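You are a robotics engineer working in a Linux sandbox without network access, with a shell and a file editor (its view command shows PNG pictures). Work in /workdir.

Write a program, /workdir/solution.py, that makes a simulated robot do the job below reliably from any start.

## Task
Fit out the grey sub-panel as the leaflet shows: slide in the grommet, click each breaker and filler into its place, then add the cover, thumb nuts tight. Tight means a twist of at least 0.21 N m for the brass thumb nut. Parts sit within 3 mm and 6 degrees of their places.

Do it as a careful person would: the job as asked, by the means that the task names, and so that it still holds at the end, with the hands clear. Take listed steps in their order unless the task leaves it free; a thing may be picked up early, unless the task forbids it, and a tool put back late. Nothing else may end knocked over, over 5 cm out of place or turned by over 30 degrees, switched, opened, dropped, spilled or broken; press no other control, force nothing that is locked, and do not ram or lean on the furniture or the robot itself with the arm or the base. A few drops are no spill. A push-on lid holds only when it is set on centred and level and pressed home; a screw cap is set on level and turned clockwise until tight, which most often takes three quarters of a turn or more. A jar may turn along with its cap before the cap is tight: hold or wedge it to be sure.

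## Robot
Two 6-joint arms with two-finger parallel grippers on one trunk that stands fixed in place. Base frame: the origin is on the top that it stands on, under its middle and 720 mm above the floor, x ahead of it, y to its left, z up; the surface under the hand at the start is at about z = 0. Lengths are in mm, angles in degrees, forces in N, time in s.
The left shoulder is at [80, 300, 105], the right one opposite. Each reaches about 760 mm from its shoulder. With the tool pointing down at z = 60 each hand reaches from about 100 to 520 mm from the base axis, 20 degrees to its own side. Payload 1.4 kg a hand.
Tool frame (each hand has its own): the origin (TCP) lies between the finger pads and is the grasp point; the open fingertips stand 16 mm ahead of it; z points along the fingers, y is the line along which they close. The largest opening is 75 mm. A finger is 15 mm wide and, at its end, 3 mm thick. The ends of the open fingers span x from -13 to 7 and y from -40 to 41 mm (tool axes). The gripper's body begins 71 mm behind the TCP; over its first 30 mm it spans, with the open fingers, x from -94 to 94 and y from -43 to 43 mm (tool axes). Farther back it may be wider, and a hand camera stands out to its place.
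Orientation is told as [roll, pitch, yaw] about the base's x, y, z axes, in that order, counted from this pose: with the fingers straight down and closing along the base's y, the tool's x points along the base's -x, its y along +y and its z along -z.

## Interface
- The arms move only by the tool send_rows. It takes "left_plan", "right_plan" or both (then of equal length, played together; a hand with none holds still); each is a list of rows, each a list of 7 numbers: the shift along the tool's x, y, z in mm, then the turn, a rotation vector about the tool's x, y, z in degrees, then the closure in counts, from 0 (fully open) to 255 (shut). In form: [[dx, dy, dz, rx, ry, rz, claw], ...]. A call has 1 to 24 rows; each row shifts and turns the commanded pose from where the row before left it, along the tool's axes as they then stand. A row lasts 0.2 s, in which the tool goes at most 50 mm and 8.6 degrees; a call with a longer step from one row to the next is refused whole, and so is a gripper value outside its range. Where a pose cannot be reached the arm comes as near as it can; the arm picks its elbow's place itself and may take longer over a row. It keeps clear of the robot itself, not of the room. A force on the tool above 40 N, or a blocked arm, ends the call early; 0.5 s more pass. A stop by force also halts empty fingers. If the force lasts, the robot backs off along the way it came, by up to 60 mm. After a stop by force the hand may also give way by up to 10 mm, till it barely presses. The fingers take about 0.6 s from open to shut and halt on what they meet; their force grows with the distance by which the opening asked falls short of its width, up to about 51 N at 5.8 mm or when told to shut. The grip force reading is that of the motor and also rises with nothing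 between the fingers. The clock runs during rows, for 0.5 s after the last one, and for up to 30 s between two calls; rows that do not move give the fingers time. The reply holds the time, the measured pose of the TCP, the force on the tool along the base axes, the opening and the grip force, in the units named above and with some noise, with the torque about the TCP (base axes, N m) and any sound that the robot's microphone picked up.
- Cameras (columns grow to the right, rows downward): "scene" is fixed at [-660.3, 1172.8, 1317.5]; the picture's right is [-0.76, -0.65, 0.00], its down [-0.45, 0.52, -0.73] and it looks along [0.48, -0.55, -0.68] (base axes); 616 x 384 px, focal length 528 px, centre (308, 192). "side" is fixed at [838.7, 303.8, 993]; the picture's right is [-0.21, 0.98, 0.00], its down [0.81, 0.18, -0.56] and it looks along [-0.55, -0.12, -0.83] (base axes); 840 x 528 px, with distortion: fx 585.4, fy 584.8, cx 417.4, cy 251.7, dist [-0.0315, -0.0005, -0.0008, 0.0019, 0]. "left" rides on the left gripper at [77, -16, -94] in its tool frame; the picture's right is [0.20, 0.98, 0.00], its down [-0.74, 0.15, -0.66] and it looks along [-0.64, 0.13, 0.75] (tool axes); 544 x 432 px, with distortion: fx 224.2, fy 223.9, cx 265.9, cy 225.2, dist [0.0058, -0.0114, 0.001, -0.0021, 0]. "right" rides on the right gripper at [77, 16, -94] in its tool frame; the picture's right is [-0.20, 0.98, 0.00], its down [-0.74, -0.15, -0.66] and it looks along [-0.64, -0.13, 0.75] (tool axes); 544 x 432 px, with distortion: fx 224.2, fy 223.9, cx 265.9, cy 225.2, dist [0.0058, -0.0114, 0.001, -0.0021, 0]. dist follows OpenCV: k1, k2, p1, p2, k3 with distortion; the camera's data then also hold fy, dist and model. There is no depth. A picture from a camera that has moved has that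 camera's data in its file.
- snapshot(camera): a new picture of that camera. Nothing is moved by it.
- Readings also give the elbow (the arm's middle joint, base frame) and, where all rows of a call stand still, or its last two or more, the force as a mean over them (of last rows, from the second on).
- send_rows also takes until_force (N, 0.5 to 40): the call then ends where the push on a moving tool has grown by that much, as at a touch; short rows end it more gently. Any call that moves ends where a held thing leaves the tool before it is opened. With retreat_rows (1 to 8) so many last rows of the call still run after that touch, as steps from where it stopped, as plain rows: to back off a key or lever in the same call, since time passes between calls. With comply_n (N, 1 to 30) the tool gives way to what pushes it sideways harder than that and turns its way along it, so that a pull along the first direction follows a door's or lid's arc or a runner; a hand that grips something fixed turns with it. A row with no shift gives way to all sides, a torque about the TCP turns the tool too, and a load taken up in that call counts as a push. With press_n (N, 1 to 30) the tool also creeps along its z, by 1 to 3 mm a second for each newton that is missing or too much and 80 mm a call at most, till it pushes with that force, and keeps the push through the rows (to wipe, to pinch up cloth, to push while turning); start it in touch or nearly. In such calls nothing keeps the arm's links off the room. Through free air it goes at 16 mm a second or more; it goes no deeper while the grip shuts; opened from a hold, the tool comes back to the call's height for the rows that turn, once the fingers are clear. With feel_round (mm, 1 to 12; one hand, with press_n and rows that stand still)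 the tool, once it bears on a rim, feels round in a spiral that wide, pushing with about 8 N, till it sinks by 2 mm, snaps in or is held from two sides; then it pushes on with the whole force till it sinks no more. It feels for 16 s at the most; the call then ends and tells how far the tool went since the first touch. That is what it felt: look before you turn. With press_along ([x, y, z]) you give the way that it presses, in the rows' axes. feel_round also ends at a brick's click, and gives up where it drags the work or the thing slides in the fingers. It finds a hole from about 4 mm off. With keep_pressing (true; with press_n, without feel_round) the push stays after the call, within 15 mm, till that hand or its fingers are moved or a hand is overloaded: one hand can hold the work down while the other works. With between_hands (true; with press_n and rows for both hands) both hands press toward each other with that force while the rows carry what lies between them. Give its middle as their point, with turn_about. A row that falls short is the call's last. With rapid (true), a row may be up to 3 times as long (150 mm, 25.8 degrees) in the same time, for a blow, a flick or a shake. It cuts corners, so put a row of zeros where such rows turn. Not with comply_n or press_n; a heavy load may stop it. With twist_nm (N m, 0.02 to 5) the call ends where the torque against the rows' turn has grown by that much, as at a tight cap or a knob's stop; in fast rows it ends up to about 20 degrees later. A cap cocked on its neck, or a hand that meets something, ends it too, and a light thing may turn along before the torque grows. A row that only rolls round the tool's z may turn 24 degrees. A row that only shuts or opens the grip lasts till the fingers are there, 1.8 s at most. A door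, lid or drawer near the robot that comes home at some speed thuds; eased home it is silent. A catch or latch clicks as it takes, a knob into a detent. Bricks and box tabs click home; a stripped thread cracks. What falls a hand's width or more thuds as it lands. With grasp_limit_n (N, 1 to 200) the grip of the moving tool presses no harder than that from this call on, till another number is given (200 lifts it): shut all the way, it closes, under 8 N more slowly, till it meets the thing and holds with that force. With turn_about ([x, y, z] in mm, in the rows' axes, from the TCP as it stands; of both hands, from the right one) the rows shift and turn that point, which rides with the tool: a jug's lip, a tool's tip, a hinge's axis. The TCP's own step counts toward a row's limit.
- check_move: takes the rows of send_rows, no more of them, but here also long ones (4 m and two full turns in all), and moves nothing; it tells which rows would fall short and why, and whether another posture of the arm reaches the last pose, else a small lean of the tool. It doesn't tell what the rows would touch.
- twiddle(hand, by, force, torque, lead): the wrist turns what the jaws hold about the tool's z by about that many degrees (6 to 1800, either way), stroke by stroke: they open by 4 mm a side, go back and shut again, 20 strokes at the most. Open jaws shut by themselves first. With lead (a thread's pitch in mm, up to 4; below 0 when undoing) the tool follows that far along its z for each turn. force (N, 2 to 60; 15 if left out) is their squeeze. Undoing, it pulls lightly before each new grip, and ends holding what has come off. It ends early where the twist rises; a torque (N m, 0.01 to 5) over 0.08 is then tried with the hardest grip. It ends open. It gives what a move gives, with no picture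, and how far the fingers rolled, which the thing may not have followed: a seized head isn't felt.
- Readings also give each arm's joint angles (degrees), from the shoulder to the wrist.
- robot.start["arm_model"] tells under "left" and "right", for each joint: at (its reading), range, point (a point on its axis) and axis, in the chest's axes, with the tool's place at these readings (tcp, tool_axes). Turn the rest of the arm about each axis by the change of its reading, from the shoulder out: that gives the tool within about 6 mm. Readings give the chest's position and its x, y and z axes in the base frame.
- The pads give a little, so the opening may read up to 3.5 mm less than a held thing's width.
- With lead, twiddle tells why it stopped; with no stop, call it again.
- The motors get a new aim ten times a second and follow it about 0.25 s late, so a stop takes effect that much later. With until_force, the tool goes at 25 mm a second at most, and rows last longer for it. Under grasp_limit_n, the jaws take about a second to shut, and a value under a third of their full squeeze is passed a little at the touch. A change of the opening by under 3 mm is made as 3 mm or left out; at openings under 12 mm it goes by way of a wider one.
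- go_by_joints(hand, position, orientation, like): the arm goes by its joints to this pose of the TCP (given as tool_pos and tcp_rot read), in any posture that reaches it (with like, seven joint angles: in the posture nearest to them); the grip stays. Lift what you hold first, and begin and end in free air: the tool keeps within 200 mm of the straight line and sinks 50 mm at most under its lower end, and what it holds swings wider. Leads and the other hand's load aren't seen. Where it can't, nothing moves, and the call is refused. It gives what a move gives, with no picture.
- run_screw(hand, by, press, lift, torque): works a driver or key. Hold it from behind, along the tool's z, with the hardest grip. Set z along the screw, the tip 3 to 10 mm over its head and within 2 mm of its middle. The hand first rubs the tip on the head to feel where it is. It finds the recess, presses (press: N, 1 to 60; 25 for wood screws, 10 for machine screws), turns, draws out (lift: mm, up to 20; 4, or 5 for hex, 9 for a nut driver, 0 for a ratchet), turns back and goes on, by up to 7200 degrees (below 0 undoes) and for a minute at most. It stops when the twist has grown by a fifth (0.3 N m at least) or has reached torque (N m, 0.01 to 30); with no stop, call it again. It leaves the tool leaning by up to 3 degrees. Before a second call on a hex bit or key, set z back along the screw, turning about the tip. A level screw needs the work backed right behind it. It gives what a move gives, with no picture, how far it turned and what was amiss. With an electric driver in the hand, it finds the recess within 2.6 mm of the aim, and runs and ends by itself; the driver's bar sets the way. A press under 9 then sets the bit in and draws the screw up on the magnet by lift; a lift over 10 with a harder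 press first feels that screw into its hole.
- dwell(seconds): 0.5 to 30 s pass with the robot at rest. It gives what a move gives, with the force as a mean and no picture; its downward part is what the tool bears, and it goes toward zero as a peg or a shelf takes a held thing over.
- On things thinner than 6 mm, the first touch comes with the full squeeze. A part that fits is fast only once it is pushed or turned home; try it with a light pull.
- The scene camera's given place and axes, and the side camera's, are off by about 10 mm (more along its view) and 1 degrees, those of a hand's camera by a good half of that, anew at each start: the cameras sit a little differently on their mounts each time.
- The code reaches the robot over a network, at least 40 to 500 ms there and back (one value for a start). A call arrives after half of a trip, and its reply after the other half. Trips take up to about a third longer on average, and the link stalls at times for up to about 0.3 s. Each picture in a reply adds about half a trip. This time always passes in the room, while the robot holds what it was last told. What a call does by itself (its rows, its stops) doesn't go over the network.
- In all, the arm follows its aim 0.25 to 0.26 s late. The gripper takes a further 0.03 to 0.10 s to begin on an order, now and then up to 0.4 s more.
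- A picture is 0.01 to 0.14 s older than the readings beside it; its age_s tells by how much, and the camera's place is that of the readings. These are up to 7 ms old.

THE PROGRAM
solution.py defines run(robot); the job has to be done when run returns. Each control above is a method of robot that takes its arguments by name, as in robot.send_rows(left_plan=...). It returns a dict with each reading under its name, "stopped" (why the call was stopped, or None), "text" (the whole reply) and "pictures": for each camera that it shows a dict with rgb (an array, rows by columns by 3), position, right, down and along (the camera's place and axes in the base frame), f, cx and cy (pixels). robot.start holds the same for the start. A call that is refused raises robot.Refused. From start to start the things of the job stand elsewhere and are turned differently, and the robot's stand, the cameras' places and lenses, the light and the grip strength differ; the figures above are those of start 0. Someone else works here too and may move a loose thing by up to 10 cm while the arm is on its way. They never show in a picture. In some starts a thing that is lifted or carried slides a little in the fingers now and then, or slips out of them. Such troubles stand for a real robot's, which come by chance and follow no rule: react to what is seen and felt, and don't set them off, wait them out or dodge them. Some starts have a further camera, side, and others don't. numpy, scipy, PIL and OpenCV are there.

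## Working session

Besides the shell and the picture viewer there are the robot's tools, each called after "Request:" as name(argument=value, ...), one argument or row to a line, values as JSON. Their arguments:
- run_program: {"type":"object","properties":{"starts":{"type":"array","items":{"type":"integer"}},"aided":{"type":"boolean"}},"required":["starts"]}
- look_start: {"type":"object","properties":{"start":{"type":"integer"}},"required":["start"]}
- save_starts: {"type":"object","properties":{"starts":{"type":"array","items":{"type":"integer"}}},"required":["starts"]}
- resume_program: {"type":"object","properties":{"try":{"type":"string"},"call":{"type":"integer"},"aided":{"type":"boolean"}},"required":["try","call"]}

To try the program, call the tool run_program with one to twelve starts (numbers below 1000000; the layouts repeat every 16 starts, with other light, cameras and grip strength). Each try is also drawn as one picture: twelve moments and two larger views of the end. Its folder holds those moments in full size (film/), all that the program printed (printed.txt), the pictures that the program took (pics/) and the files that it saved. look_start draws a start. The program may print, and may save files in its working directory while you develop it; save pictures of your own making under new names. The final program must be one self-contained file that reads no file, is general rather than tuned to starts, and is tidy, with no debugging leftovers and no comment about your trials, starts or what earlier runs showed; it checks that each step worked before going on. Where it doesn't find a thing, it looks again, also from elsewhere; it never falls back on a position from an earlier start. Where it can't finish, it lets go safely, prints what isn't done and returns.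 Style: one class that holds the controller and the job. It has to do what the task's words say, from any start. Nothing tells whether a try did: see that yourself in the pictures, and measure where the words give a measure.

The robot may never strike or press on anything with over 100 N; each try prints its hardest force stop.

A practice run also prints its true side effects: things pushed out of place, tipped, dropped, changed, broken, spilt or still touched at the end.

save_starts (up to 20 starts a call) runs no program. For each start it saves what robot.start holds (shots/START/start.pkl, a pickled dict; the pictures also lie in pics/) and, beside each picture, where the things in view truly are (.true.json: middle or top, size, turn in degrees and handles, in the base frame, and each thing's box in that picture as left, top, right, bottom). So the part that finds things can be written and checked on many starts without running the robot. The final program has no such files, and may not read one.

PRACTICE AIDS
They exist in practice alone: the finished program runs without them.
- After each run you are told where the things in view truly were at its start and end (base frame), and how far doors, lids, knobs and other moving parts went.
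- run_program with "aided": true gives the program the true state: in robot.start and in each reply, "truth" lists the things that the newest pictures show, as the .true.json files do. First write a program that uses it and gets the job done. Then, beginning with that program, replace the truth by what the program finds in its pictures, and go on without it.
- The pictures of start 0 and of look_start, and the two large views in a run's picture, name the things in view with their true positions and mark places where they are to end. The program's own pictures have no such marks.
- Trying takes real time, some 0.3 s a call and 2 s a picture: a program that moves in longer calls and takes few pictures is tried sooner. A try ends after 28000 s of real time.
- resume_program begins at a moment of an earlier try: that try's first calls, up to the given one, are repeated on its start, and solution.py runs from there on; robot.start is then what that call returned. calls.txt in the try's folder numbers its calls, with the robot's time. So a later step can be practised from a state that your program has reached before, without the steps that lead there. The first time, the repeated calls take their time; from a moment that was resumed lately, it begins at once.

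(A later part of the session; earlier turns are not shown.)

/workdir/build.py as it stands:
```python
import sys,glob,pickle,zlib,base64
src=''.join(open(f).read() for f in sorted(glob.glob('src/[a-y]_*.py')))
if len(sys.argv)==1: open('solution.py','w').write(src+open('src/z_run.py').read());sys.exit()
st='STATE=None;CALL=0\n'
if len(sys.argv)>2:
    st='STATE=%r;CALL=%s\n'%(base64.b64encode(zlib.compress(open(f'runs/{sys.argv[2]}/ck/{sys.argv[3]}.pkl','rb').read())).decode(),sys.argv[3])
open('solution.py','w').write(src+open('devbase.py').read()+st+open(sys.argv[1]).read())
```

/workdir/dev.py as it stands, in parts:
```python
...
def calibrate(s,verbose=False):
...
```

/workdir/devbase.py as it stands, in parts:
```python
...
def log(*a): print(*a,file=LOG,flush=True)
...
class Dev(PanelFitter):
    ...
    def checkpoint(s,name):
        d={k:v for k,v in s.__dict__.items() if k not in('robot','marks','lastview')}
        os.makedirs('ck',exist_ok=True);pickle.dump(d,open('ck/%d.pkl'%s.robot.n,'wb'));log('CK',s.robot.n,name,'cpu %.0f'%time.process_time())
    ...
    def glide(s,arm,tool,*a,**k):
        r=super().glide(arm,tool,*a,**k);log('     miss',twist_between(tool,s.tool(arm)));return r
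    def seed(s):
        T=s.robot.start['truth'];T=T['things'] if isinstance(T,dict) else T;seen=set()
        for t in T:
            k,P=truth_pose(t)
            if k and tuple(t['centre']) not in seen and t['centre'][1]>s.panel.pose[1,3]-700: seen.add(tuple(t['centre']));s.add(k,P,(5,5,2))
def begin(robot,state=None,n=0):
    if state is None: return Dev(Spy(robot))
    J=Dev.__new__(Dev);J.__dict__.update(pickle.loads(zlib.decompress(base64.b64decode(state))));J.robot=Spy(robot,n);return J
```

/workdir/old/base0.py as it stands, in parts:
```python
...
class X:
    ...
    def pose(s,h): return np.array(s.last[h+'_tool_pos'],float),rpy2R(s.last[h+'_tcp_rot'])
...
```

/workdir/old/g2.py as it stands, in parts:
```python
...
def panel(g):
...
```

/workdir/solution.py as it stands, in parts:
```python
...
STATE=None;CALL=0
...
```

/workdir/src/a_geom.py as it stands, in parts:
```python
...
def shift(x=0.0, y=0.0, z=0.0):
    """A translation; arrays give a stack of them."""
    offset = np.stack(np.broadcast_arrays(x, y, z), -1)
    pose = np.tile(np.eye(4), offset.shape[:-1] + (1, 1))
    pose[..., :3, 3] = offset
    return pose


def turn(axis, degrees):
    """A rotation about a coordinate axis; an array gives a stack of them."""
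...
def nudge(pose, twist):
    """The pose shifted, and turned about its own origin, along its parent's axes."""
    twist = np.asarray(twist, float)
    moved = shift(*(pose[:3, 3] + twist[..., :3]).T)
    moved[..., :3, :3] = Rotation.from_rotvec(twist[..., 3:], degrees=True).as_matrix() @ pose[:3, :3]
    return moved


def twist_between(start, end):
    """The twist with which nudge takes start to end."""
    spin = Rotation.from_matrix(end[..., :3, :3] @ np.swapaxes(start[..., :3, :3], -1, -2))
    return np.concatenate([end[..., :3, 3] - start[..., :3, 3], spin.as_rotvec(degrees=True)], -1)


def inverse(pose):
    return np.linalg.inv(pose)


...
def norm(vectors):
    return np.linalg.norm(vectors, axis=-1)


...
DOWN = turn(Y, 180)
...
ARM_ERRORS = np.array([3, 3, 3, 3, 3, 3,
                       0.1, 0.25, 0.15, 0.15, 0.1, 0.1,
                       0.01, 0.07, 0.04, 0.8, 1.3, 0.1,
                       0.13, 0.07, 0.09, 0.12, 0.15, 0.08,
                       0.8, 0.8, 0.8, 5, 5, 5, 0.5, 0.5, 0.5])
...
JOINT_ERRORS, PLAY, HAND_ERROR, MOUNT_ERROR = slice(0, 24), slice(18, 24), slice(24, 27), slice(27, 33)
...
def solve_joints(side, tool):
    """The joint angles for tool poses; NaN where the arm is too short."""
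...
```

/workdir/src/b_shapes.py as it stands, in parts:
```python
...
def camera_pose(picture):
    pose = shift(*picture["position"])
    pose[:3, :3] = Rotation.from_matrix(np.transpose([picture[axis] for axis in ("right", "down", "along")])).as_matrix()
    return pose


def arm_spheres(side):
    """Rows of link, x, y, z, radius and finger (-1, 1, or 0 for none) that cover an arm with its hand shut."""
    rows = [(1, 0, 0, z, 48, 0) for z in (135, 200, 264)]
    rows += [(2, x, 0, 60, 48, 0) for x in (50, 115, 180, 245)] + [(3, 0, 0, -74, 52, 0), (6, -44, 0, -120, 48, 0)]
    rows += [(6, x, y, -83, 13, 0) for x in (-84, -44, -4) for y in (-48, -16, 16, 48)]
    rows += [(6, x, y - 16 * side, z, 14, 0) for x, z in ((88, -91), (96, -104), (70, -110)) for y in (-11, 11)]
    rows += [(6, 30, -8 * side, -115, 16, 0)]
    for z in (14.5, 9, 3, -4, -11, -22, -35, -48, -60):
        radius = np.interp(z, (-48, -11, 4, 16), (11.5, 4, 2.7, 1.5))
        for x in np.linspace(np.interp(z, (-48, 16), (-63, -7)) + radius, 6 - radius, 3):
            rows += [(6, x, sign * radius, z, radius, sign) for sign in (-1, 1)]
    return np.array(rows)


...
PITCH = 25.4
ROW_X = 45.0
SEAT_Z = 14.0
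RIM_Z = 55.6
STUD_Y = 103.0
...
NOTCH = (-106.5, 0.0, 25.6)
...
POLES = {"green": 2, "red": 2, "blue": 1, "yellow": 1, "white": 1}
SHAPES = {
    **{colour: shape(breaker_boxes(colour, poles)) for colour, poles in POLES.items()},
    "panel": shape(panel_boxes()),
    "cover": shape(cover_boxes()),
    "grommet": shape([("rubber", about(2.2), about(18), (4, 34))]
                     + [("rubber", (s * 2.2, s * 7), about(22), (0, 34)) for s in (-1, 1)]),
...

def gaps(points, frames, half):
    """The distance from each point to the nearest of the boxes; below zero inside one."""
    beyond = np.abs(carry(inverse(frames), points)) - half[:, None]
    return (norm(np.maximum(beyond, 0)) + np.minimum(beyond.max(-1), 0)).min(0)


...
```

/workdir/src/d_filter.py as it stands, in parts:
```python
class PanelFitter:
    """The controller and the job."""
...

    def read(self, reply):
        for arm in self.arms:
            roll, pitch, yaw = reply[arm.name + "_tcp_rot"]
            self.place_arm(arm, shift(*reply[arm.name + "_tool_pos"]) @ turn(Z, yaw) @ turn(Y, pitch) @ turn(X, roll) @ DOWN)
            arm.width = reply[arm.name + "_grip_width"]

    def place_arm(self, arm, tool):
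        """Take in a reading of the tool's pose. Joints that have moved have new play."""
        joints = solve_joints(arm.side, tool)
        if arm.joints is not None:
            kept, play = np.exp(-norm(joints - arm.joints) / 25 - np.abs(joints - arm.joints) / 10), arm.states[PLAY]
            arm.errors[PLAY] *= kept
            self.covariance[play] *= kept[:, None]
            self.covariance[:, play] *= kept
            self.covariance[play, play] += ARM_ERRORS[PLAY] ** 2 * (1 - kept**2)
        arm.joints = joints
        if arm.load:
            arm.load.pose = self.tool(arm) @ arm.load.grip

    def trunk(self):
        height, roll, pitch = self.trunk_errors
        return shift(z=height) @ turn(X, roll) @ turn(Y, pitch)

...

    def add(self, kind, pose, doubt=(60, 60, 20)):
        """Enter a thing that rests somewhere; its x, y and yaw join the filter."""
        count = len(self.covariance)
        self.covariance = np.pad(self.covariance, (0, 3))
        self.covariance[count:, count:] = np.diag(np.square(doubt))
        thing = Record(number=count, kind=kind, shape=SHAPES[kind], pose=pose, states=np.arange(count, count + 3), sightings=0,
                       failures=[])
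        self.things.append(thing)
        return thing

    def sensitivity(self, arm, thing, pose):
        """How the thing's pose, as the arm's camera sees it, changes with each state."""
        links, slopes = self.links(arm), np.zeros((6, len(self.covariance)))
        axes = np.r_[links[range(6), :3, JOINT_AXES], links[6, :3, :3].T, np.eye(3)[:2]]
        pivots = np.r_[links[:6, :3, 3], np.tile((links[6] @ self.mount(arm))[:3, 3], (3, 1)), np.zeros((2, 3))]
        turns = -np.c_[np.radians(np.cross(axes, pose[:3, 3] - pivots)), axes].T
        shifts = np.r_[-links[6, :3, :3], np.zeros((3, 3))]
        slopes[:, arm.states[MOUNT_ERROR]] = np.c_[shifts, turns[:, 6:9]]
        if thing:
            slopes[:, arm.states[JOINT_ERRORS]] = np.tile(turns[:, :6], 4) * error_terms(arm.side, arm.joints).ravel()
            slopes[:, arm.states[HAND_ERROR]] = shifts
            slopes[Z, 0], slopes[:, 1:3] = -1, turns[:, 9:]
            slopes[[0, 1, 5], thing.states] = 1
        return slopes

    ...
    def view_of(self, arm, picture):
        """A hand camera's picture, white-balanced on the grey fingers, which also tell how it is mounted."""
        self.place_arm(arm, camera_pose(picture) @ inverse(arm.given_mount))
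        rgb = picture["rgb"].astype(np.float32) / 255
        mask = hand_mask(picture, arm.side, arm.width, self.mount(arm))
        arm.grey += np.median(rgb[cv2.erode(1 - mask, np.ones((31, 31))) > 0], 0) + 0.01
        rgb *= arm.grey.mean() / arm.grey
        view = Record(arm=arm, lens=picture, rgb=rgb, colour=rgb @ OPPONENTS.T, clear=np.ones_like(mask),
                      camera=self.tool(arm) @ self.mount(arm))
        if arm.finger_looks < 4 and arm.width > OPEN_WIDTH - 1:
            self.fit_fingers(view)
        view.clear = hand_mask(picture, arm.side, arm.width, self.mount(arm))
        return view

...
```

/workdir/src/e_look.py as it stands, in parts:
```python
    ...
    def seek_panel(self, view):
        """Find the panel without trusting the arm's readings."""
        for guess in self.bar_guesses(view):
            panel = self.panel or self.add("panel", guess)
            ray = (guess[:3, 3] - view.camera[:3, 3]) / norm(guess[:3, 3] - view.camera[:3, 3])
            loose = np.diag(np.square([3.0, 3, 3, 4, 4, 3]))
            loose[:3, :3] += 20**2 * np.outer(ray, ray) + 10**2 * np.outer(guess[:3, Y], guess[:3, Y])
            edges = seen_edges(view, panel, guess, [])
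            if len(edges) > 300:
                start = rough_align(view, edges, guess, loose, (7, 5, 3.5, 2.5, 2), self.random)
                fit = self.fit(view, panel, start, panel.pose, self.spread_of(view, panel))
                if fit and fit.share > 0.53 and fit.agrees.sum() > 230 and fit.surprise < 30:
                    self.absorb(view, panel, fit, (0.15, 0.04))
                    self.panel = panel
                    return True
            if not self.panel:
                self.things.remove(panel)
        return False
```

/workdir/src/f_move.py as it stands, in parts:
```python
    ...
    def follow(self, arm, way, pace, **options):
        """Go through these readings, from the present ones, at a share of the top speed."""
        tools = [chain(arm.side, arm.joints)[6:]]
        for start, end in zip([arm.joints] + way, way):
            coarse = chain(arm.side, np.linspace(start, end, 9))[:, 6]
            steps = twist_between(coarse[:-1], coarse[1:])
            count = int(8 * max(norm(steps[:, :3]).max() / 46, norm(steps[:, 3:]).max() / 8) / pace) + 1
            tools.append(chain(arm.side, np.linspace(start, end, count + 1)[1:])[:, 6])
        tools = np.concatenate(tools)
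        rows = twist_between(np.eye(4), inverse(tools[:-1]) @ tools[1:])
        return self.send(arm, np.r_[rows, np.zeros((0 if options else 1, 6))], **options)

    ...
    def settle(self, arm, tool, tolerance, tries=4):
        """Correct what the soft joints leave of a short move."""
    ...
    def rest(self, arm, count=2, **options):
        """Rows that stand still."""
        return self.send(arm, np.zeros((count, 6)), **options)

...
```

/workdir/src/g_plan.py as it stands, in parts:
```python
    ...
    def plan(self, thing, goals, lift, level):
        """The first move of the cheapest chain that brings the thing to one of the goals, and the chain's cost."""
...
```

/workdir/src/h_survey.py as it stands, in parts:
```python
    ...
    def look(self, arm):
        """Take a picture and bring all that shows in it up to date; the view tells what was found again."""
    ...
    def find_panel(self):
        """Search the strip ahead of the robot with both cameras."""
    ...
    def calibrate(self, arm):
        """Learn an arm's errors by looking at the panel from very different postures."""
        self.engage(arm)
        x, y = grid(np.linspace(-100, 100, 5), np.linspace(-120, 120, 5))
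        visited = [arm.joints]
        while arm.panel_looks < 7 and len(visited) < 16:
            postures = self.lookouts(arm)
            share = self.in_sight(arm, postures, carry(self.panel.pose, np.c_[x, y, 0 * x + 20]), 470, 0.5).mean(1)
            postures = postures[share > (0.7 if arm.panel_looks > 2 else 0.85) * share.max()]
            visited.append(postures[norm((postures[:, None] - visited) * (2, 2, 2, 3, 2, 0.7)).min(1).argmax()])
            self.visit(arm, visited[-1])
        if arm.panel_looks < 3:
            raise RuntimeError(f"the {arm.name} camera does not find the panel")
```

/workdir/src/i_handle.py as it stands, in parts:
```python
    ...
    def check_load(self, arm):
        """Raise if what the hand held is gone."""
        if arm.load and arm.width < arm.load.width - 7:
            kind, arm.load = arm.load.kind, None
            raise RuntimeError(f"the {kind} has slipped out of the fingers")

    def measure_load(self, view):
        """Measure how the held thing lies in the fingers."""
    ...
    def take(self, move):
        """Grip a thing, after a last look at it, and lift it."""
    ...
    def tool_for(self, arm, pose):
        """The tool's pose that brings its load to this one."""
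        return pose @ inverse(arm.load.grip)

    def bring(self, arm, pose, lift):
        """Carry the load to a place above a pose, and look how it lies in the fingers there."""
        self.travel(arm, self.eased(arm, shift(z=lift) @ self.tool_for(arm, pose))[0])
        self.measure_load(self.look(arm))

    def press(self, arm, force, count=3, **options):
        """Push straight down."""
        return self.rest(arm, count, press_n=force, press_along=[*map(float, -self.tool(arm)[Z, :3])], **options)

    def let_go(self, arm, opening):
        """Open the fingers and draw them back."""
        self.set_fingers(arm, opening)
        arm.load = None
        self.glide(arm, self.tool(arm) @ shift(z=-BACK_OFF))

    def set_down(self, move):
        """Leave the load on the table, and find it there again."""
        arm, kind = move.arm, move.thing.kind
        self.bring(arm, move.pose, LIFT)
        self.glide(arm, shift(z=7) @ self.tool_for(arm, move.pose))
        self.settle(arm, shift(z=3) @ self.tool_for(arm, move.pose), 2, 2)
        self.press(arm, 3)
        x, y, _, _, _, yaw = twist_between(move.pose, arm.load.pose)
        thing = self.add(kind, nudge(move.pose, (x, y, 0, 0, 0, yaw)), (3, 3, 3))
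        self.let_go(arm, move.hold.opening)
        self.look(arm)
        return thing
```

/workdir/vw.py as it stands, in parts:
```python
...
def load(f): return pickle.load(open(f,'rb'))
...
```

View /workdir/v/a.png

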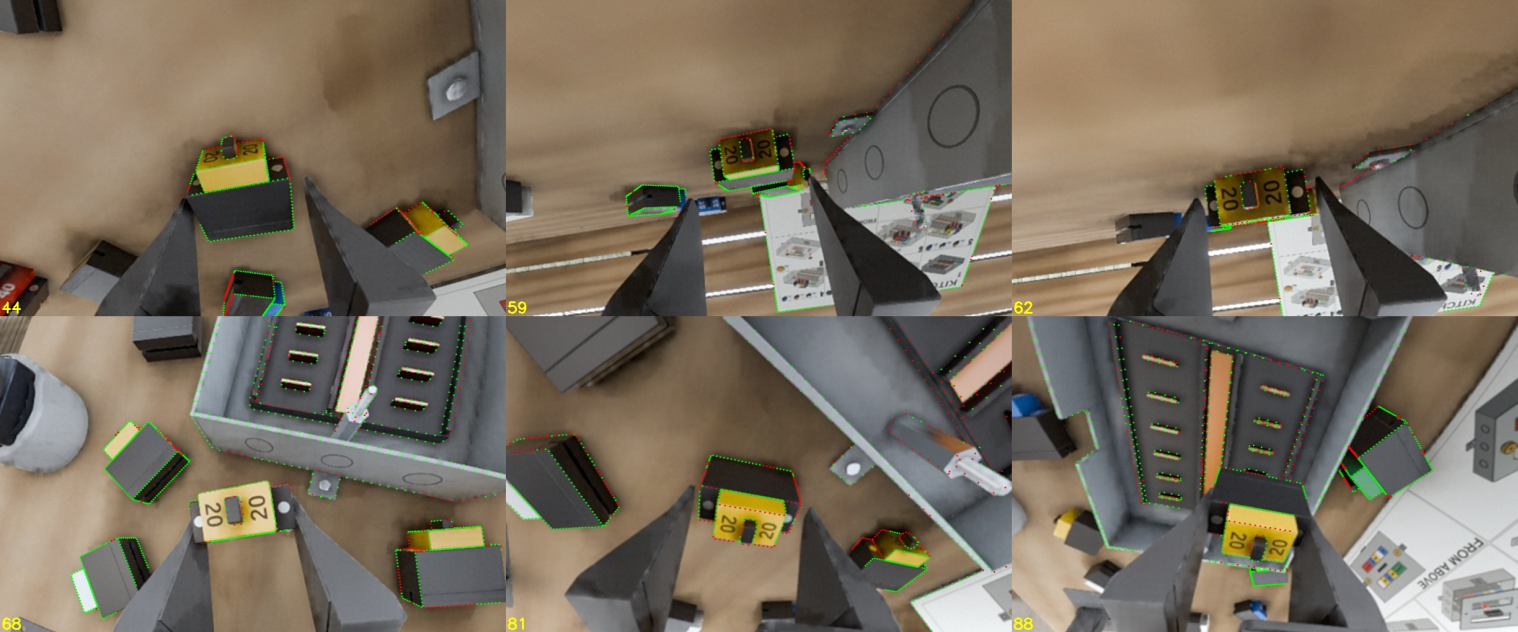

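```bash
cd /workdir; sed -i 's/for z in (135, 200, 264)\]/for z in (165, 215, 264)]/' src/b_shapes.py; sed -i 's/postures = postures\[share > (0.7/postures = postures[share >= (0.7/' src/h_survey.py
cat > x2.py <<'E'
def run(robot):
    J=begin(robot,STATE,CALL);arm=J.arms[1];T=arm.load
    goal=lambda:J.panel.pose@shift(45,12.7,SEAT_Z)@turn(Z,180)
    def where(t=''): log('     ==',t,twist_between(goal(),T.pose),arm.joints)
    def see(): J.measure_load(J.look(arm));where('seen')
    try:
        J.glide(arm,shift(z=16)@J.tool_for(arm,goal()));where()
        for i in range(4): J.rest(arm,1);where()
        see()
        for i in range(3):
            J.glide(arm,shift(z=11)@J.tool_for(arm,goal()));where();J.rest(arm,1);where();J.rest(arm,1);where()
        see();J.checkpoint('hover')
        J.press(arm,4,5);where();see()
        J.press(arm,10,8);where();see()
        J.press(arm,20,8);where();see()
        J.press(arm,30,8);where();see()
        J.checkpoint('pressed')
    except Exception: log(traceback.format_exc());print('failed')
E
python3 build.py x2.py 007_start0 88
```

```text
(no output)
```

Request:
resume_program(
  try="007_start0",
  call=88,
)

```text
start 0: the program ran to its end; ended at 193 s after 24 calls; force stops 0; side effects: sp yellow1 is still touched; picture: runs/008_start0/film.png
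truly, at the start (base frame, mm): black cable grommet middle [161.0, 609.0, 17.0], turned 90.0 degrees; grey panel cover middle [289.0, 421.0, 13.0], turned 7.0 degrees; green double breaker middle [449.0, 169.0, 25.0], turned -121.0 degrees; yellow single breaker middle [396.0, -35.0, 12.0], turned 110.0 degrees; blue single breaker middle [514.0, -158.0, 12.0], turned 167.0 degrees; yellow single breaker middle [127.0, -11.0, 12.0], turned 150.0 degrees; white blank filler middle [133.0, -126.0, 12.0], turned 40.0 degrees; blue single breaker middle [400.0, -186.0, 12.0], turned 41.0 degrees; white blank filler middle [286.0, -271.0, 12.0], turned -174.0 degrees; yellow single breaker middle [276.0, -114.0, 12.0], turned 156.0 degrees; blue single breaker middle [115.0, 126.0, 12.0], turned 104.0 degrees; red double breaker middle [234.0, -368.0, 25.0], turned 114.0 degrees; brass thumb nut middle [536.0, 489.0, 9.0], turned -58.0 degrees; brass thumb nut middle [509.0, 405.0, 9.0], turned -110.0 degrees; leaflet middle [609.0, 141.0, 133.0], turned -91.0 degrees
truly, at the end (base frame, mm): black cable grommet middle [161.0, 609.0, 17.0], turned 90.0 degrees; grey panel cover middle [289.0, 421.0, 13.0], turned 7.0 degrees; green double breaker middle [449.0, 169.0, 25.0], turned -121.0 degrees; yellow single breaker middle [396.0, -35.0, 12.0], turned 110.0 degrees; blue single breaker middle [514.0, -158.0, 12.0], turned 167.0 degrees; yellow single breaker middle [127.0, -11.0, 12.0], turned 150.0 degrees; white blank filler middle [133.0, -126.0, 12.0], turned 40.0 degrees; blue single breaker middle [400.0, -186.0, 12.0], turned 41.0 degrees; white blank filler middle [286.0, -271.0, 12.0], turned -174.0 degrees; yellow single breaker middle [339.0, 153.0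, 46.0], turned -91.0 degrees; blue single breaker middle [115.0, 126.0, 12.0], turned 104.0 degrees; red double breaker middle [234.0, -368.0, 25.0], turned 114.0 degrees; brass thumb nut middle [536.0, 489.0, 9.0], turned -58.0 degrees; brass thumb nut middle [509.0, 405.0, 9.0], turned -110.0 degrees; leaflet middle [609.0, 141.0, 133.0], turned -91.0 degrees; handle dome middle [245.0, -805.0, 16.0], turned -90.0 degrees
```

```bash
cd /workdir; cat $(ls -d runs/* | tail -1)/log.txt | cut -c1-260 | grep -v miss
```

```text
  #89 send l 7  t173 F[0.5, 0.1, -1.1] M[0.01, -0.02, 0.01] w57.4 
     ==  [-0.06 -0.54 17.17 -0.07 -0.32 -0.21] [-33.31  17.63   8.04 -23.17  -0.61 -55.78]
  #90 send l 1  t174 F[0.5, -0.2, -1.0] M[0.03, 0.0, -0.02] w57.4 
     ==  [-0.05 -0.38 16.96  0.03 -0.32 -0.2 ] [-33.34  17.68   8.03 -23.17  -0.52 -55.75]
  #91 send l 1  t174 F[0.6, -0.5, -0.2] M[-0.02, 0.01, 0.02] w57.4 
     ==  [-0.05 -0.38 16.96  0.03 -0.32 -0.2 ] [-33.34  17.68   8.03 -23.17  -0.52 -55.75]
  #92 send l 1  t175 F[-0.9, 0.4, -0.8] M[-0.01, 0.0, 0.03] w57.4 
     ==  [-0.05 -0.38 16.96  0.03 -0.32 -0.2 ] [-33.34  17.68   8.03 -23.17  -0.52 -55.75]
  #93 send l 1  t176 F[-0.7, 0.1, -1.0] M[0.01, 0.0, 0.02] w57.4 
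     ==  [-0.05 -0.38 16.96  0.03 -0.32 -0.2 ] [-33.34  17.68   8.03 -23.17  -0.52 -55.75]
  #94 look l pTrue pan69:0.77/1.3 gre78:0.75/0.9 yel81:0.25/0.2! yel87:0.95/1.0
     load True 0.58 [-0.82  0.23  0.2  -0.06 -0.77 -0.02]
     == seen [-0.13 -2.07 16.57 -0.8  -0.03 -0.14] [-33.39  18.04   7.51 -22.95  -0.7  -55.68]
  #95 send l 2  t177 F[-0.1, -0.1, -1.1] M[-0.03, 0.06, -0.04] w57.4 
     ==  [ 0.02  1.14 10.73 -0.29 -0.   -0.16] [-33.17  18.26   8.67 -24.    -0.3  -55.9 ]
  #96 send l 1  t178 F[-0.5, -0.5, -1.1] M[0.0, 0.04, -0.04] w57.4 
     ==  [-0.07  1.24 10.73 -0.29 -0.   -0.16] [-33.17  18.24   8.71 -24.01  -0.3  -55.91]
  #97 send l 1  t179 F[0.1, -0.8, -1.2] M[-0.03, 0.03, 0.04] w57.4 
     ==  [-0.06  1.23 10.73 -0.3  -0.   -0.06] [-33.16  18.25   8.69 -24.    -0.3  -55.82]
  #98 send l 2  t180 F[-2.2, 0.2, -1.4] M[-0.02, 0.02, -0.01] w57.4 
     ==  [-0.86  1.19  9.36  0.2   0.19 -0.14] [-33.42  18.63   8.6  -23.84  -0.01 -55.64]
  #99 send l 1  t181 F[-0.8, 0.4, -1.5] M[-0.02, 0.02, -0.02] w57.4 
     ==  [-0.75  1.29  9.26  0.2   0.19 -0.14] [-33.39  18.64   8.61 -23.86  -0.01 -55.66]
  #100 send l 1  t181 F[-0.1, 0.6, -1.3] M[-0.03, -0.01, -0.02] w57.4 
     ==  [-0.76  1.19  9.26  0.2   0.19 -0.14] [-33.41  18.65   8.59 -23.86  -0.01 -55.65]
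  #101 send l 2  t182 F[-0.1, 0.1, -1.1] M[0.01, 0.01, -0.01] w57.4 
     ==  [ 0.6   0.19 10.42  0.1   0.08 -0.25] [-33.41  18.79   8.12 -23.67  -0.03 -55.75]
  #102 send l 1  t183 F[0.5, -0.7, -1.1] M[0.01, 0.05, 0.03] w57.4 
     ==  [ 0.6   0.19 10.42  0.1   0.08 -0.25] [-33.41  18.79   8.12 -23.67  -0.03 -55.75]
  #103 send l 1  t184 F[-0.2, -0.9, -0.3] M[-0.01, 0.01, 0.03] w57.4 
     ==  [ 0.59  0.09 10.52  0.1   0.08 -0.25] [-33.42  18.8    8.09 -23.64  -0.03 -55.73]
  #104 look l pTrue pan69:0.74/0.5 gre78:0.83/1.1 yel81:0.00/0.0! yel87:0.91/0.8
     load True 0.6 [-0.2  -0.05 -0.21 -0.06 -0.36 -0.06]
     == seen [ 1.28 -1.45 10.72 -0.39  0.13 -0.06] [-33.52  19.13   7.58 -23.43  -0.18 -55.58]
CK 104 hover cpu 1
  #105 send l 5 {'press_n': 4} t186 F[0.6, -1.2, 2.6] M[0.01, 0.05, 0.03] w57.4 
     ==  [ 0.86 -0.82  3.77 -0.7  -0.2  -0.05] [-33.43  18.85   9.54 -25.54  -0.25 -55.65]
  #106 look l pTrue pan69:0.70/0.8 gre78:0.83/1.0 yel87:0.94/0.8
     load True 0.58 [-0.59  0.03  0.19  0.03 -0.53  0.02]
     == seen [ 0.55 -2.91  4.05 -1.27  0.08 -0.02] [-33.51  19.18   9.03 -25.25  -0.38 -55.49]
  #107 send l 8 {'press_n': 10} t188 F[0.1, -1.9, 7.6] M[-0.06, 0.09, 0.02] w57.4 
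     ==  [ 0.61 -1.04  2.54 -0.85 -0.7  -0.  ] [-33.71  18.66  10.16 -26.24   0.4  -55.26]
  #108 look l pTrue pan69:0.70/0.7 gre78:0.86/1.1 yel87:0.95/0.7
     load True 0.6 [ 0.02 -0.06 -0.19 -0.08 -0.12 -0.05]
     == seen [ 0.57 -2.79  3.01 -1.03 -0.66 -0.02] [-33.77  18.96   9.73 -26.06   0.27 -55.15]
  #109 send l 8 {'press_n': 20} t191 F[-1.9, -1.2, 16.1] M[-0.06, 0.06, 0.04] w57.4 
     ==  [ 0.33 -1.49  0.55 -1.17 -2.1  -0.08] [-34.05  17.61  12.11 -28.31   0.97 -54.93]
  #110 look l pTrue pan69:0.72/0.6 gre78:0.82/1.2
     load True 0.62 [-0.13 -0.01 -0.11 -0.04 -0.24 -0.02]
     == seen [ 0.64 -3.01  1.31 -1.45 -2.08 -0.1 ] [-34.13  17.92  11.64 -28.11   0.82 -54.85]
  #111 send l 8 {'press_n': 30} t193 F[-2.1, -1.6, 27.7] M[-0.34, 0.72, 0.0] w57.4 heard: snap
     ==  [-0.33 -1.31 -2.37 -1.56 -2.51 -0.2 ] [-34.1   17.31  13.29 -29.55   0.97 -54.99]
  #112 look l pTrue pan69:0.66/2.2 gre78:0.82/1.3
     load True 0.76 [-0.19  0.07 -0.02  0.03 -0.19 -0.16]
     == seen [ 0.68 -3.16 -1.19 -1.86 -2.57 -0.04] [-34.18  17.63  12.99 -29.37   0.88 -54.88]
CK 112 pressed cpu 1
```

```bash
cd /workdir; python3 - <<'E'
p='src/d_filter.py';s=open(p).read()
a=s.index('    def read(self, reply)');b=s.index('    def trunk(self)')
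s=s[:a]+'''    def read(self, reply):
        """Take in a reply's readings. Joints that have moved have new play."""
        for arm in self.arms:
            roll, pitch, yaw = reply[arm.name + "_tcp_rot"]
            tool = shift(*reply[arm.name + "_tool_pos"]) @ turn(Z, yaw) @ turn(Y, pitch) @ turn(X, roll) @ DOWN
            joints = solve_joints(arm.side, tool)
            if arm.joints is not None:
                kept, play = np.exp(-norm(joints - arm.joints) / 25 - np.abs(joints - arm.joints) / 10), arm.states[PLAY]
                arm.errors[PLAY] *= kept
                self.covariance[play] *= kept[:, None]
                self.covariance[:, play] *= kept
                self.covariance[play, play] += ARM_ERRORS[PLAY] ** 2 * (1 - kept**2)
            arm.joints, arm.width = joints, reply[arm.name + "_grip_width"]
            if arm.load:
                arm.load.pose = self.tool(arm) @ arm.load.grip

'''+s[b:]
s=s.replace('''        self.place_arm(arm, camera_pose(picture) @ inverse(arm.given_mount))
''','')
a=s.index('    def add(self');b=s.index('    def sensitivity')
s=s[:a]+'''    def add(self, arm, kind, pose, doubt):
        """Enter a thing that rests where the arm has seen or left it; its x, y and yaw join the filter."""
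        count = len(self.covariance)
        thing = Record(number=count, kind=kind, shape=SHAPES[kind], pose=pose, states=np.arange(count, count + 3),
                       sightings=0, fitted=False, failures=[])
        self.covariance = np.pad(self.covariance, (0, 3))
        self.covariance[count:, count:] = np.diag(np.square(doubt))
        ties = np.eye(count + 3)
        ties[count:, :count] = -self.sensitivity(arm, thing, pose)[[0, 1, 5], :count]
        self.covariance = ties @ self.covariance @ ties.T
        self.things.append(thing)
        return thing

'''+s[b:]
open(p,'w').write(s)
p='src/e_look.py';s=open(p).read()
s=s.replace('self.add("panel", guess)','self.add(view.arm, "panel", guess, (60, 60, 20))')
open(p,'w').write(s)
p='src/i_handle.py';s=open(p).read()
s=s.replace('self.add(kind, nudge','self.add(arm, kind, nudge')
open(p,'w').write(s)
p='src/f_move.py';s=open(p).read()
s=s.replace("np.zeros((0 if options else 1, 6))","np.zeros((1, 6))")
open(p,'w').write(s)
p='devbase.py';s=open(p).read()
s=s.replace("s.add(k,P,(5,5,2))","s.add(s.arms[int(P[1,3]>0)],k,P,(8,8,2))")
open(p,'w').write(s)
E
cat > src/j_job.py <<'E'

    # The job.

    def goal(self, place, thing=None):
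        """The pose of a place; a held thing gets the nearer of the turns in which it fits."""
        poses = self.panel.pose @ place.pose @ turn(Z, np.arange(0, 360, 180.0))
        if thing is None:
            return poses
        if thing.kind == "nut":
            return nudge(poses[0], (0, 0, 0, 0, 0, twist_between(poses[0], thing.pose)[5]))
        return max(poses, key=lambda pose: pose[:3, X] @ thing.pose[:3, X])

    def offset(self, arm, place):
        """How far the load is from its place."""
        return twist_between(self.goal(place, arm.load), arm.load.pose)

    def enter(self, arm, place, goal):
        """Bring the load over its place and let it down, lightly, till it is in."""
        aside = shift(*self.panel.pose[:3, Y] * place.aside)
        self.bring(arm, aside @ goal, place.lift)
        for _ in range(4):
            self.glide(arm, aside @ shift(z=place.level + 3) @ self.tool_for(arm, self.goal(place, arm.load)))
            self.measure_load(self.look(arm))
            self.settle(arm, shift(z=place.level) @ self.tool_for(arm, self.goal(place, arm.load)), 1.0, 6)
            self.press(arm, 4, 4 + int(place.level / 3))
            if self.offset(arm, place)[Z] > place.entered:
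                self.press(arm, 8, feel_round=4)
            self.check_load(arm)
            if self.offset(arm, place)[Z] < place.entered:
                return
        raise RuntimeError(f"the {place.kind} does not go in")

    def push_home(self, arm, place):
        for force in (18, 30, 30):
            if "snap" in self.press(arm, force, 8)["text"]:
                return True
        return False

    def fit_part(self, place):
        for _ in range(5):
            moves = [self.plan(thing, self.goal(place), place.lift, place.level)
                     for thing in self.things if thing.kind == place.kind and not thing.fitted]
            move = min(filter(None, moves), key=lambda move: move.cost)
            arm = move.arm
            self.take(move)
            if move.last:
                break
            self.set_down(move)
        self.enter(arm, place, move.pose)
        self.finish(arm, place, move)

    def finish(self, arm, place, move):
        if place.kind == "nut":
            for _ in range(3):
                reply = self.robot.twiddle(hand=arm.name, by=1800, force=15, torque=0.3, lead=1.0)
                self.read(reply)
        elif place.kind != "cover":
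            self.push_home(arm, place)
        self.press(arm, 2, 4)
        thing = self.add(arm, place.kind, self.goal(place, arm.load), (1.5, 1.5, 1.5))
        thing.fitted = True
        self.let_go(arm, move.hold.width + 10)
        self.look(arm)
E
python3 - <<'E'
p='/workdir/src/b_shapes.py';s=open(p).read()
s=s.replace('''def gaps(''','''def row_of_places(x, colours):
    """The places of a row, from the panel's left; each is entered a little aside from the one before."""
    ends = np.cumsum([POLES[colour] for colour in colours])
    return [Record(kind=colour, pose=shift(x, (3 - end + POLES[colour] / 2) * PITCH, SEAT_Z),
                   lift=72, level=11, entered=5.2, aside=-5 * (end > POLES[colour])) for colour, end in zip(colours, ends)]


# What the leaflet shows, in its order. A part comes in from the height lift, is aimed at the height level
# and is in below the height entered.
PLACES = [Record(kind="grommet", pose=shift(*NOTCH) @ shift(z=-4), lift=50, level=37, entered=20, aside=0),
          *row_of_places(ROW_X, ("green", "yellow", "blue", "yellow", "white")),
          *row_of_places(-ROW_X, ("blue", "white", "yellow", "blue", "red")),
          Record(kind="cover", pose=shift(z=RIM_Z), lift=45, level=25, entered=5, aside=0),
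          *(Record(kind="nut", pose=shift(0, y, RIM_Z + 2.5), lift=40, level=22, entered=17, aside=0) for y in (STUD_Y, -STUD_Y))]


def gaps(''')
open(p,'w').write(s)
E
cat >> devbase.py <<'E'
def _wrap(name):
    f=getattr(PanelFitter,name)
    def g(s,arm,*a,**k):
        r=f(s,arm,*a,**k)
        if arm.load and getattr(s,'place',None) and abs(s.offset(arm,s.place)[:2]).max()<20: log('     == '+name,s.offset(arm,s.place))
        return r
    setattr(Dev,name,g)
for _n in('settle','press'): _wrap(_n)
def _enter(s,arm,place,goal): s.goal_now=goal;s.checkpoint('enter '+place.kind);return PanelFitter.enter(s,arm,place,goal)
Dev.enter=_enter
E
cat > x1.py <<'E'
def run(robot):
    J=begin(robot,STATE,CALL)
    try:
        if not STATE:
            J.find_panel()
            for arm in J.arms: J.calibrate(arm)
            J.seed();log(J.panel.pose[:2,3],J.trunk_errors,J.arms[0].errors[:6],J.arms[1].errors[:6]);J.done=0
        for J.place in PLACES[J.done:]:
            J.checkpoint('part %d'%J.done);J.fit_part(J.place);J.done+=1
    except Exception: log(traceback.format_exc());print('failed',J.done)
E
python3 build.py x1.py
```

```text
(no output)
```

Request:
run_program(
  starts=[0,10],
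  aided=true,
)

```text
start 0: the program ran to its end; ended at 100 s after 43 calls; force stops 0; side effects: none; picture: runs/009_start0/film.png
truly, at the start (base frame, mm): black cable grommet middle [161.0, 609.0, 17.0], turned 90.0 degrees; grey panel cover middle [289.0, 421.0, 13.0], turned 7.0 degrees; green double breaker middle [449.0, 169.0, 25.0], turned -121.0 degrees; yellow single breaker middle [396.0, -35.0, 12.0], turned 110.0 degrees; blue single breaker middle [514.0, -158.0, 12.0], turned 167.0 degrees; yellow single breaker middle [127.0, -11.0, 12.0], turned 150.0 degrees; white blank filler middle [133.0, -126.0, 12.0], turned 40.0 degrees; blue single breaker middle [400.0, -186.0, 12.0], turned 41.0 degrees; white blank filler middle [286.0, -271.0, 12.0], turned -174.0 degrees; yellow single breaker middle [276.0, -114.0, 12.0], turned 156.0 degrees; blue single breaker middle [115.0, 126.0, 12.0], turned 104.0 degrees; red double breaker middle [234.0, -368.0, 25.0], turned 114.0 degrees; brass thumb nut middle [536.0, 489.0, 9.0], turned -58.0 degrees; brass thumb nut middle [509.0, 405.0, 9.0], turned -110.0 degrees; leaflet middle [609.0, 141.0, 133.0], turned -91.0 degrees
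truly, at the end (base frame, mm): black cable grommet middle [161.0, 609.0, 17.0], turned 90.0 degrees; grey panel cover middle [289.0, 421.0, 13.0], turned 7.0 degrees; green double breaker middle [449.0, 169.0, 25.0], turned -121.0 degrees; yellow single breaker middle [396.0, -35.0, 12.0], turned 110.0 degrees; blue single breaker middle [514.0, -158.0, 12.0], turned 167.0 degrees; yellow single breaker middle [127.0, -11.0, 12.0], turned 150.0 degrees; white blank filler middle [133.0, -126.0, 12.0], turned 40.0 degrees; blue single breaker middle [400.0, -186.0, 12.0], turned 41.0 degrees; white blank filler middle [286.0, -271.0, 12.0], turned -174.0 degrees; yellow single breaker middle [276.0, -114.0, 12.0], turned 156.0 degrees; blue single breaker middle [115.0, 126.0, 12.0], turned 104.0 degrees; red double breaker middle [234.0, -368.0, 25.0], turned 114.0 degrees; brass thumb nut middle [536.0, 489.0, 9.0], turned -58.0 degrees; brass thumb nut middle [509.0, 405.0, 9.0], turned -110.0 degrees; handle dome middle [245.0, -805.0, 16.0], turned -90.0 degrees; handle dome middle [330.0, -805.0, 16.0], turned -90.0 degrees
failed 0

start 10: the program ran to its end; ended at 723 s after 328 calls; force stops 0; side effects: sp white1 is still touched; sp yellow1 is still touched; picture: runs/009_start10/film.png
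truly, at the start (base frame, mm): black cable grommet middle [111.0, 674.0, 17.0], turned -161.0 degrees; grey panel cover middle [317.0, 635.0, 13.0], turned 167.0 degrees; green double breaker middle [360.0, 105.0, 25.0], turned 168.0 degrees; yellow single breaker middle [353.0, -38.0, 12.0], turned 11.0 degrees; blue single breaker middle [516.0, 51.0, 12.0], turned -166.0 degrees; yellow single breaker middle [271.0, 127.0, 12.0], turned -105.0 degrees; white blank filler middle [456.0, 222.0, 12.0], turned -44.0 degrees; blue single breaker middle [155.0, -17.0, 12.0], turned -30.0 degrees; white blank filler middle [287.0, -131.0, 12.0], turned 5.0 degrees; yellow single breaker middle [468.0, -47.0, 12.0], turned -123.0 degrees; blue single breaker middle [462.0, 355.0, 12.0], turned -157.0 degrees; red double breaker middle [108.0, 144.0, 25.0], turned -127.0 degrees; brass thumb nut middle [270.0, 821.0, 9.0], turned -59.0 degrees; brass thumb nut middle [99.0, 556.0, 9.0], turned 116.0 degrees; leaflet middle [619.0, 340.0, 133.0], turned -90.0 degrees; handle dome middle [330.0, -605.0, 16.0], turned -90.0 degrees
truly, at the end (base frame, mm): black cable grommet middle [189.0, 340.0, 39.0], turned -90.0 degrees; grey panel cover middle [317.0, 635.0, 13.0], turned 167.0 degrees; green double breaker middle [342.0, 391.0, 47.0], turned 91.0 degrees; yellow single breaker middle [353.0, -38.0, 12.0], turned 11.0 degrees; blue single breaker middle [339.0, 328.0, 45.0], turned -90.0 degrees; yellow single breaker middle [347.0, 353.0, 51.0], turned 90.0 degrees; white blank filler middle [456.0, 222.0, 12.0], turned -44.0 degrees; blue single breaker middle [155.0, -17.0, 12.0], turned -30.0 degrees; white blank filler middle [340.0, 274.0, 53.0], turned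 -91.0 degrees; yellow single breaker middle [340.0, 303.0, 45.0], turned -91.0 degrees; blue single breaker middle [462.0, 355.0, 12.0], turned -157.0 degrees; red double breaker middle [108.0, 144.0, 25.0], turned -127.0 degrees; brass thumb nut middle [270.0, 821.0, 9.0], turned -59.0 degrees; brass thumb nut middle [99.0, 556.0, 9.0], turned 116.0 degrees; leaflet middle [619.0, 340.0, 133.0], turned -90.0 degrees; handle dome middle [245.0, -605.0, 16.0], turned -90.0 degrees
failed 5
```

```bash
cd /workdir; for s in 0 10; do grep -v 'miss\|send . [0-9]*  t' runs/009_start$s/log.txt | sed -n '/^\[/,$p' | cut -c1-200 | head -60;  tail -5 runs/009_start$s/log.txt | cut -c1-200; done
```

```text
[298.72 135.68] [-0.8  -0.05 -0.83] [-1.2   0.44  0.41  0.4   0.07  2.38] [-1.45  0.13  0.03 -1.88  0.54 -0.73]
CK 40 part 0 cpu 4
CK 40 take grommet72 left tilt 0 w 14 at [161. 609.   0.   0.   0. 180.] -> [192.2 137.9  21.6   0.    0.   -1.2] last True cost 8 cpu 4
  #43 look l pNone gro72:0.50/14.7!
Traceback (most recent call last):
  File "solution.py", line 1273, in run
    J.checkpoint('part %d'%J.done);J.fit_part(J.place);J.done+=1
                                   ~~~~~~~~~~^^^^^^^^^
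  File "solution.py", line 1169, in fit_part
    self.take(move)
    ~~~~~~~~~^^^^^^
  File "solution.py", line 1243, in take
    s.checkpoint('take %s%d %s tilt %d w %d at %s -> %s last %s cost %.0f'%(m.thing.kind,m.thing.number,m.arm.name,m.hold.tilt,m.hold.width,pose6(m.thing.pose),pose6(m.pose),m.last,m.cost));return sup
                                                                                                                                                                                                     ~~~
  File "solution.py", line 1079, in take
    raise RuntimeError(f"the {thing.kind} is not where it was")
RuntimeError: the grommet is not where it was

                                                                                                                                                                                                     ~~~
  File "solution.py", line 1079, in take
    raise RuntimeError(f"the {thing.kind} is not where it was")
RuntimeError: the grommet is not where it was

[298.21 334.81] [-7.05  0.02 -0.72] [-1.8  -0.68  0.36  2.59  2.11 -0.37] [-0.87  0.3  -1.32  0.44 -0.99 -0.46]
CK 37 part 0 cpu 3
CK 37 take grommet72 left tilt 0 w 14 at [111. 674.   0.   0.   0. -71.] -> [191.7 337.1  21.6   0.    0.   -1.2] last True cost 8 cpu 3
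  #39 look l pNone gro72:0.87/9.6 nut111:0.53/6.4 cov75:1.00/8.5
  #41 send l 5 {'until_force': 25} t103 F[0.5, 0.4, 0.6] M[-0.03, 0.01, 0.01] w36.0 
  #42 look l pNone gro72:0.68/0.4 nut111:0.50/1.6! cov75:0.96/2.1
CK 47 enter grommet cpu 4
  #49 look l pTrue pan69:0.77/1.7 cov75:0.90/1.6
     load True 0.83 [-1.7   0.37 -0.44 -0.17 -1.11  0.18]
  #51 look l pTrue pan69:0.76/1.1 cov75:0.91/0.3
     load True 0.83 [-0.1   0.04  0.11 -0.01  0.06  0.05]
     == settle [-0.71  0.17 36.48 -0.02  0.23  0.07]
  #53 send l 16 {'press_n': 4} t121 F[-0.3, 0.3, 2.5] M[0.1, 0.0, 0.0] w13.3 
     == press [ 0.91  0.58  0.84 -0.04 -0.18 -0.03]
  #54 send l 8 {'press_n': 18} t124 F[-0.7, 1.1, 18.8] M[0.33, 0.08, 0.01] w13.3 
     == press [ 1.08  0.55  0.46 -0.13 -0.48 -0.13]
  #55 send l 8 {'press_n': 30} t126 F[-3.3, 1.2, 29.0] M[0.59, 0.11, 0.03] w13.3 
     == press [-0.67 -0.57 -2.18 -0.52 -0.48 -0.13]
  #56 send l 8 {'press_n': 30} t129 F[-3.7, 1.5, 30.8] M[0.6, 0.09, 0.1] w13.3 
     == press [-0.52 -0.57 -2.17 -0.52 -0.58 -0.13]
  #57 send l 4 {'press_n': 2} t130 F[-1.5, 0.5, 6.7] M[0.11, -0.05, -0.04] w13.3 
     == press [ 1.63  0.6   0.88 -0.23 -0.78 -0.13]
  #60 look l pTrue pan69:0.80/0.3 gro117:0.81/0.3 cov75:0.88/0.3
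CK 60 part 1 cpu 4
CK 60 take green78 left tilt 48 w 58 at [ 389.9   98.8   25.    90.     0.  -102. ] -> [332.2  60.2   0.    0.    0.  110.5] last False cost 19 cpu 5
  #63 look l pNone gre78:0.77/10.0 yel81:0.96/10.0 whi90:0.75/11.7 yel99:0.94/11.7 blu84:0.17/20.2! lea114:0.79/12.2!
  #65 send l 5 {'until_force': 25} t147 F[-0.9, 1.4, -0.2] M[0.01, 0.0, 0.02] w75.1 
  #66 look l pNone gre78:0.60/0.9 yel81:0.90/0.7 whi90:0.59/0.6 yel99:0.90/1.2 lea114:0.90/12.0!
  #73 look l pNone yel81:0.93/3.6 yel99:0.90/1.7 blu84:0.76/12.8
     load True 0.84 [ 0.03  0.5   0.16 -0.14  0.27  0.34]
  #76 send l 3 {'press_n': 3} t165 F[-0.7, 0.1, 2.8] M[-0.25, 0.49, -0.16] w57.5 
  #79 look l pNone gre120:0.57/1.4 yel81:0.90/2.3 yel99:0.81/0.9 blu84:0.74/0.3
CK 79 take green120 left tilt 0 w 58 at [332.1  61.5   0.    0.    0.  110.2] -> [344.2 385.5  14.    0.    0.   -1.1] last True cost 8 cpu 7
  #83 look l pTrue pan69:0.74/1.0 yel81:0.73/3.7 gre120:0.75/1.5 yel87:0.66/4.5 yel99:0.77/1.6 lea114:0.93/9.6!
  #85 send l 5 {'until_force': 25} t184 F[0.0, -0.2, 0.7] M[0.05, -0.01, -0.02] w74.5 
  #86 look l pTrue pan69:0.70/0.3 gre120:0.76/1.2 yel81:0.75/0.9 yel87:0.63/0.6 lea114:0.67/10.6!
CK 91 enter green cpu 7
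  #93 look l pTrue pan69:0.73/1.2 gro117:0.52/0.9 blu102:0.64/9.9
     load True 0.66 [-0.23  0.71  1.11 -0.06  0.25 -0.08]
  #95 look l pTrue pan69:0.66/0.8 gro117:0.73/0.6 blu102:0.73/0.5
     load True 0.57 [-1.16  0.06 -0.22 -0.17 -1.36  0.07]
     == settle [ 0.13  0.27 10.58  0.3   0.01 -0.2 ]
  #99 send l 7 {'press_n': 4} t205 F[0.7, -0.6, 3.0] M[-0.06, 0.02, -0.01] w57.5 
     == press [ 0.72 -1.76  4.19 -0.38 -0.49 -0.22]
  #100 send l 8 {'press_n': 18} t208 F[0.0, -3.3, 15.5] M[-0.49, 0.53, 0.03] w57.5 heard: snap
     == press [ 1.11 -1.19 -1.76  0.12 -0.99 -0.22]
  #101 send l 4 {'press_n': 2} t210 F[-1.9, -2.0, 3.6] M[0.01, 0.04, 0.01] w57.5 
     == press [ 1.   -1.19 -1.26  0.12 -0.99 -0.22]
  #104 look l pTrue pan69:0.73/0.4 gre123:0.33/3.6! gro117:0.55/0.4 blu102:0.75/0.4
CK 104 part 2 cpu 8
CK 104 take yellow87 right tilt 45 w 58 at [279.7 152.7  12.3  90.   -0.  -16.4] -> [ 237.6  150.8    0.     0.     0.  -133. ] last False cost 16 cpu 9
  #107 look r pTrue pan69:0.80/0.6 yel87:0.57/1.1 lea114:0.52/10.8
  #109 send r 5 {'until_force': 25} t229 F[0.6, -2.2, 0.3] M[0.01, -0.01, 0.0] w75.1 
  #110 look r pNone pan69:0.88/1.5 yel87:0.60/2.1 lea114:0.48/1.0!
  #117 look r pTrue pan69:0.79/3.5 red105:0.93/2.4 blu93:0.89/5.0
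     load True 0.75 [-0.21 -0.36 -0.41  0.09 -0.24 -0.2 ]
  #121 send r 3 {'press_n': 3} t248 F[-1.9, -1.6, 0.8] M[-0.13, -0.12, -0.07] w57.5 
  #124 look r pTrue pan69:0.70/0.3 yel126:0.60/1.2 red105:0.99/1.6 blu93:0.74/0.5
CK 124 take yellow126 left tilt 0 w 58 at [ 238.2  151.3    0.     0.     0.  -133.6] -> [343.6 346.6  14.    0.    0.   -1.2] last True cost 8 cpu 11
  #127 look l pTrue pan69:0.74/0.8 yel126:0.69/0.9 blu93:0.82/0.7 yel81:0.93/2.0 whi90:0.35/0.4! blu102:0.62/0.3!
                                                                                           ~~~~~~~~~~~~~~~~~^^^^^^^^^^^^^^^^^^
  File "solution.py", line 1155, in enter
    raise RuntimeError(f"the {place.kind} does not go in")
RuntimeError: the white does not go in
```

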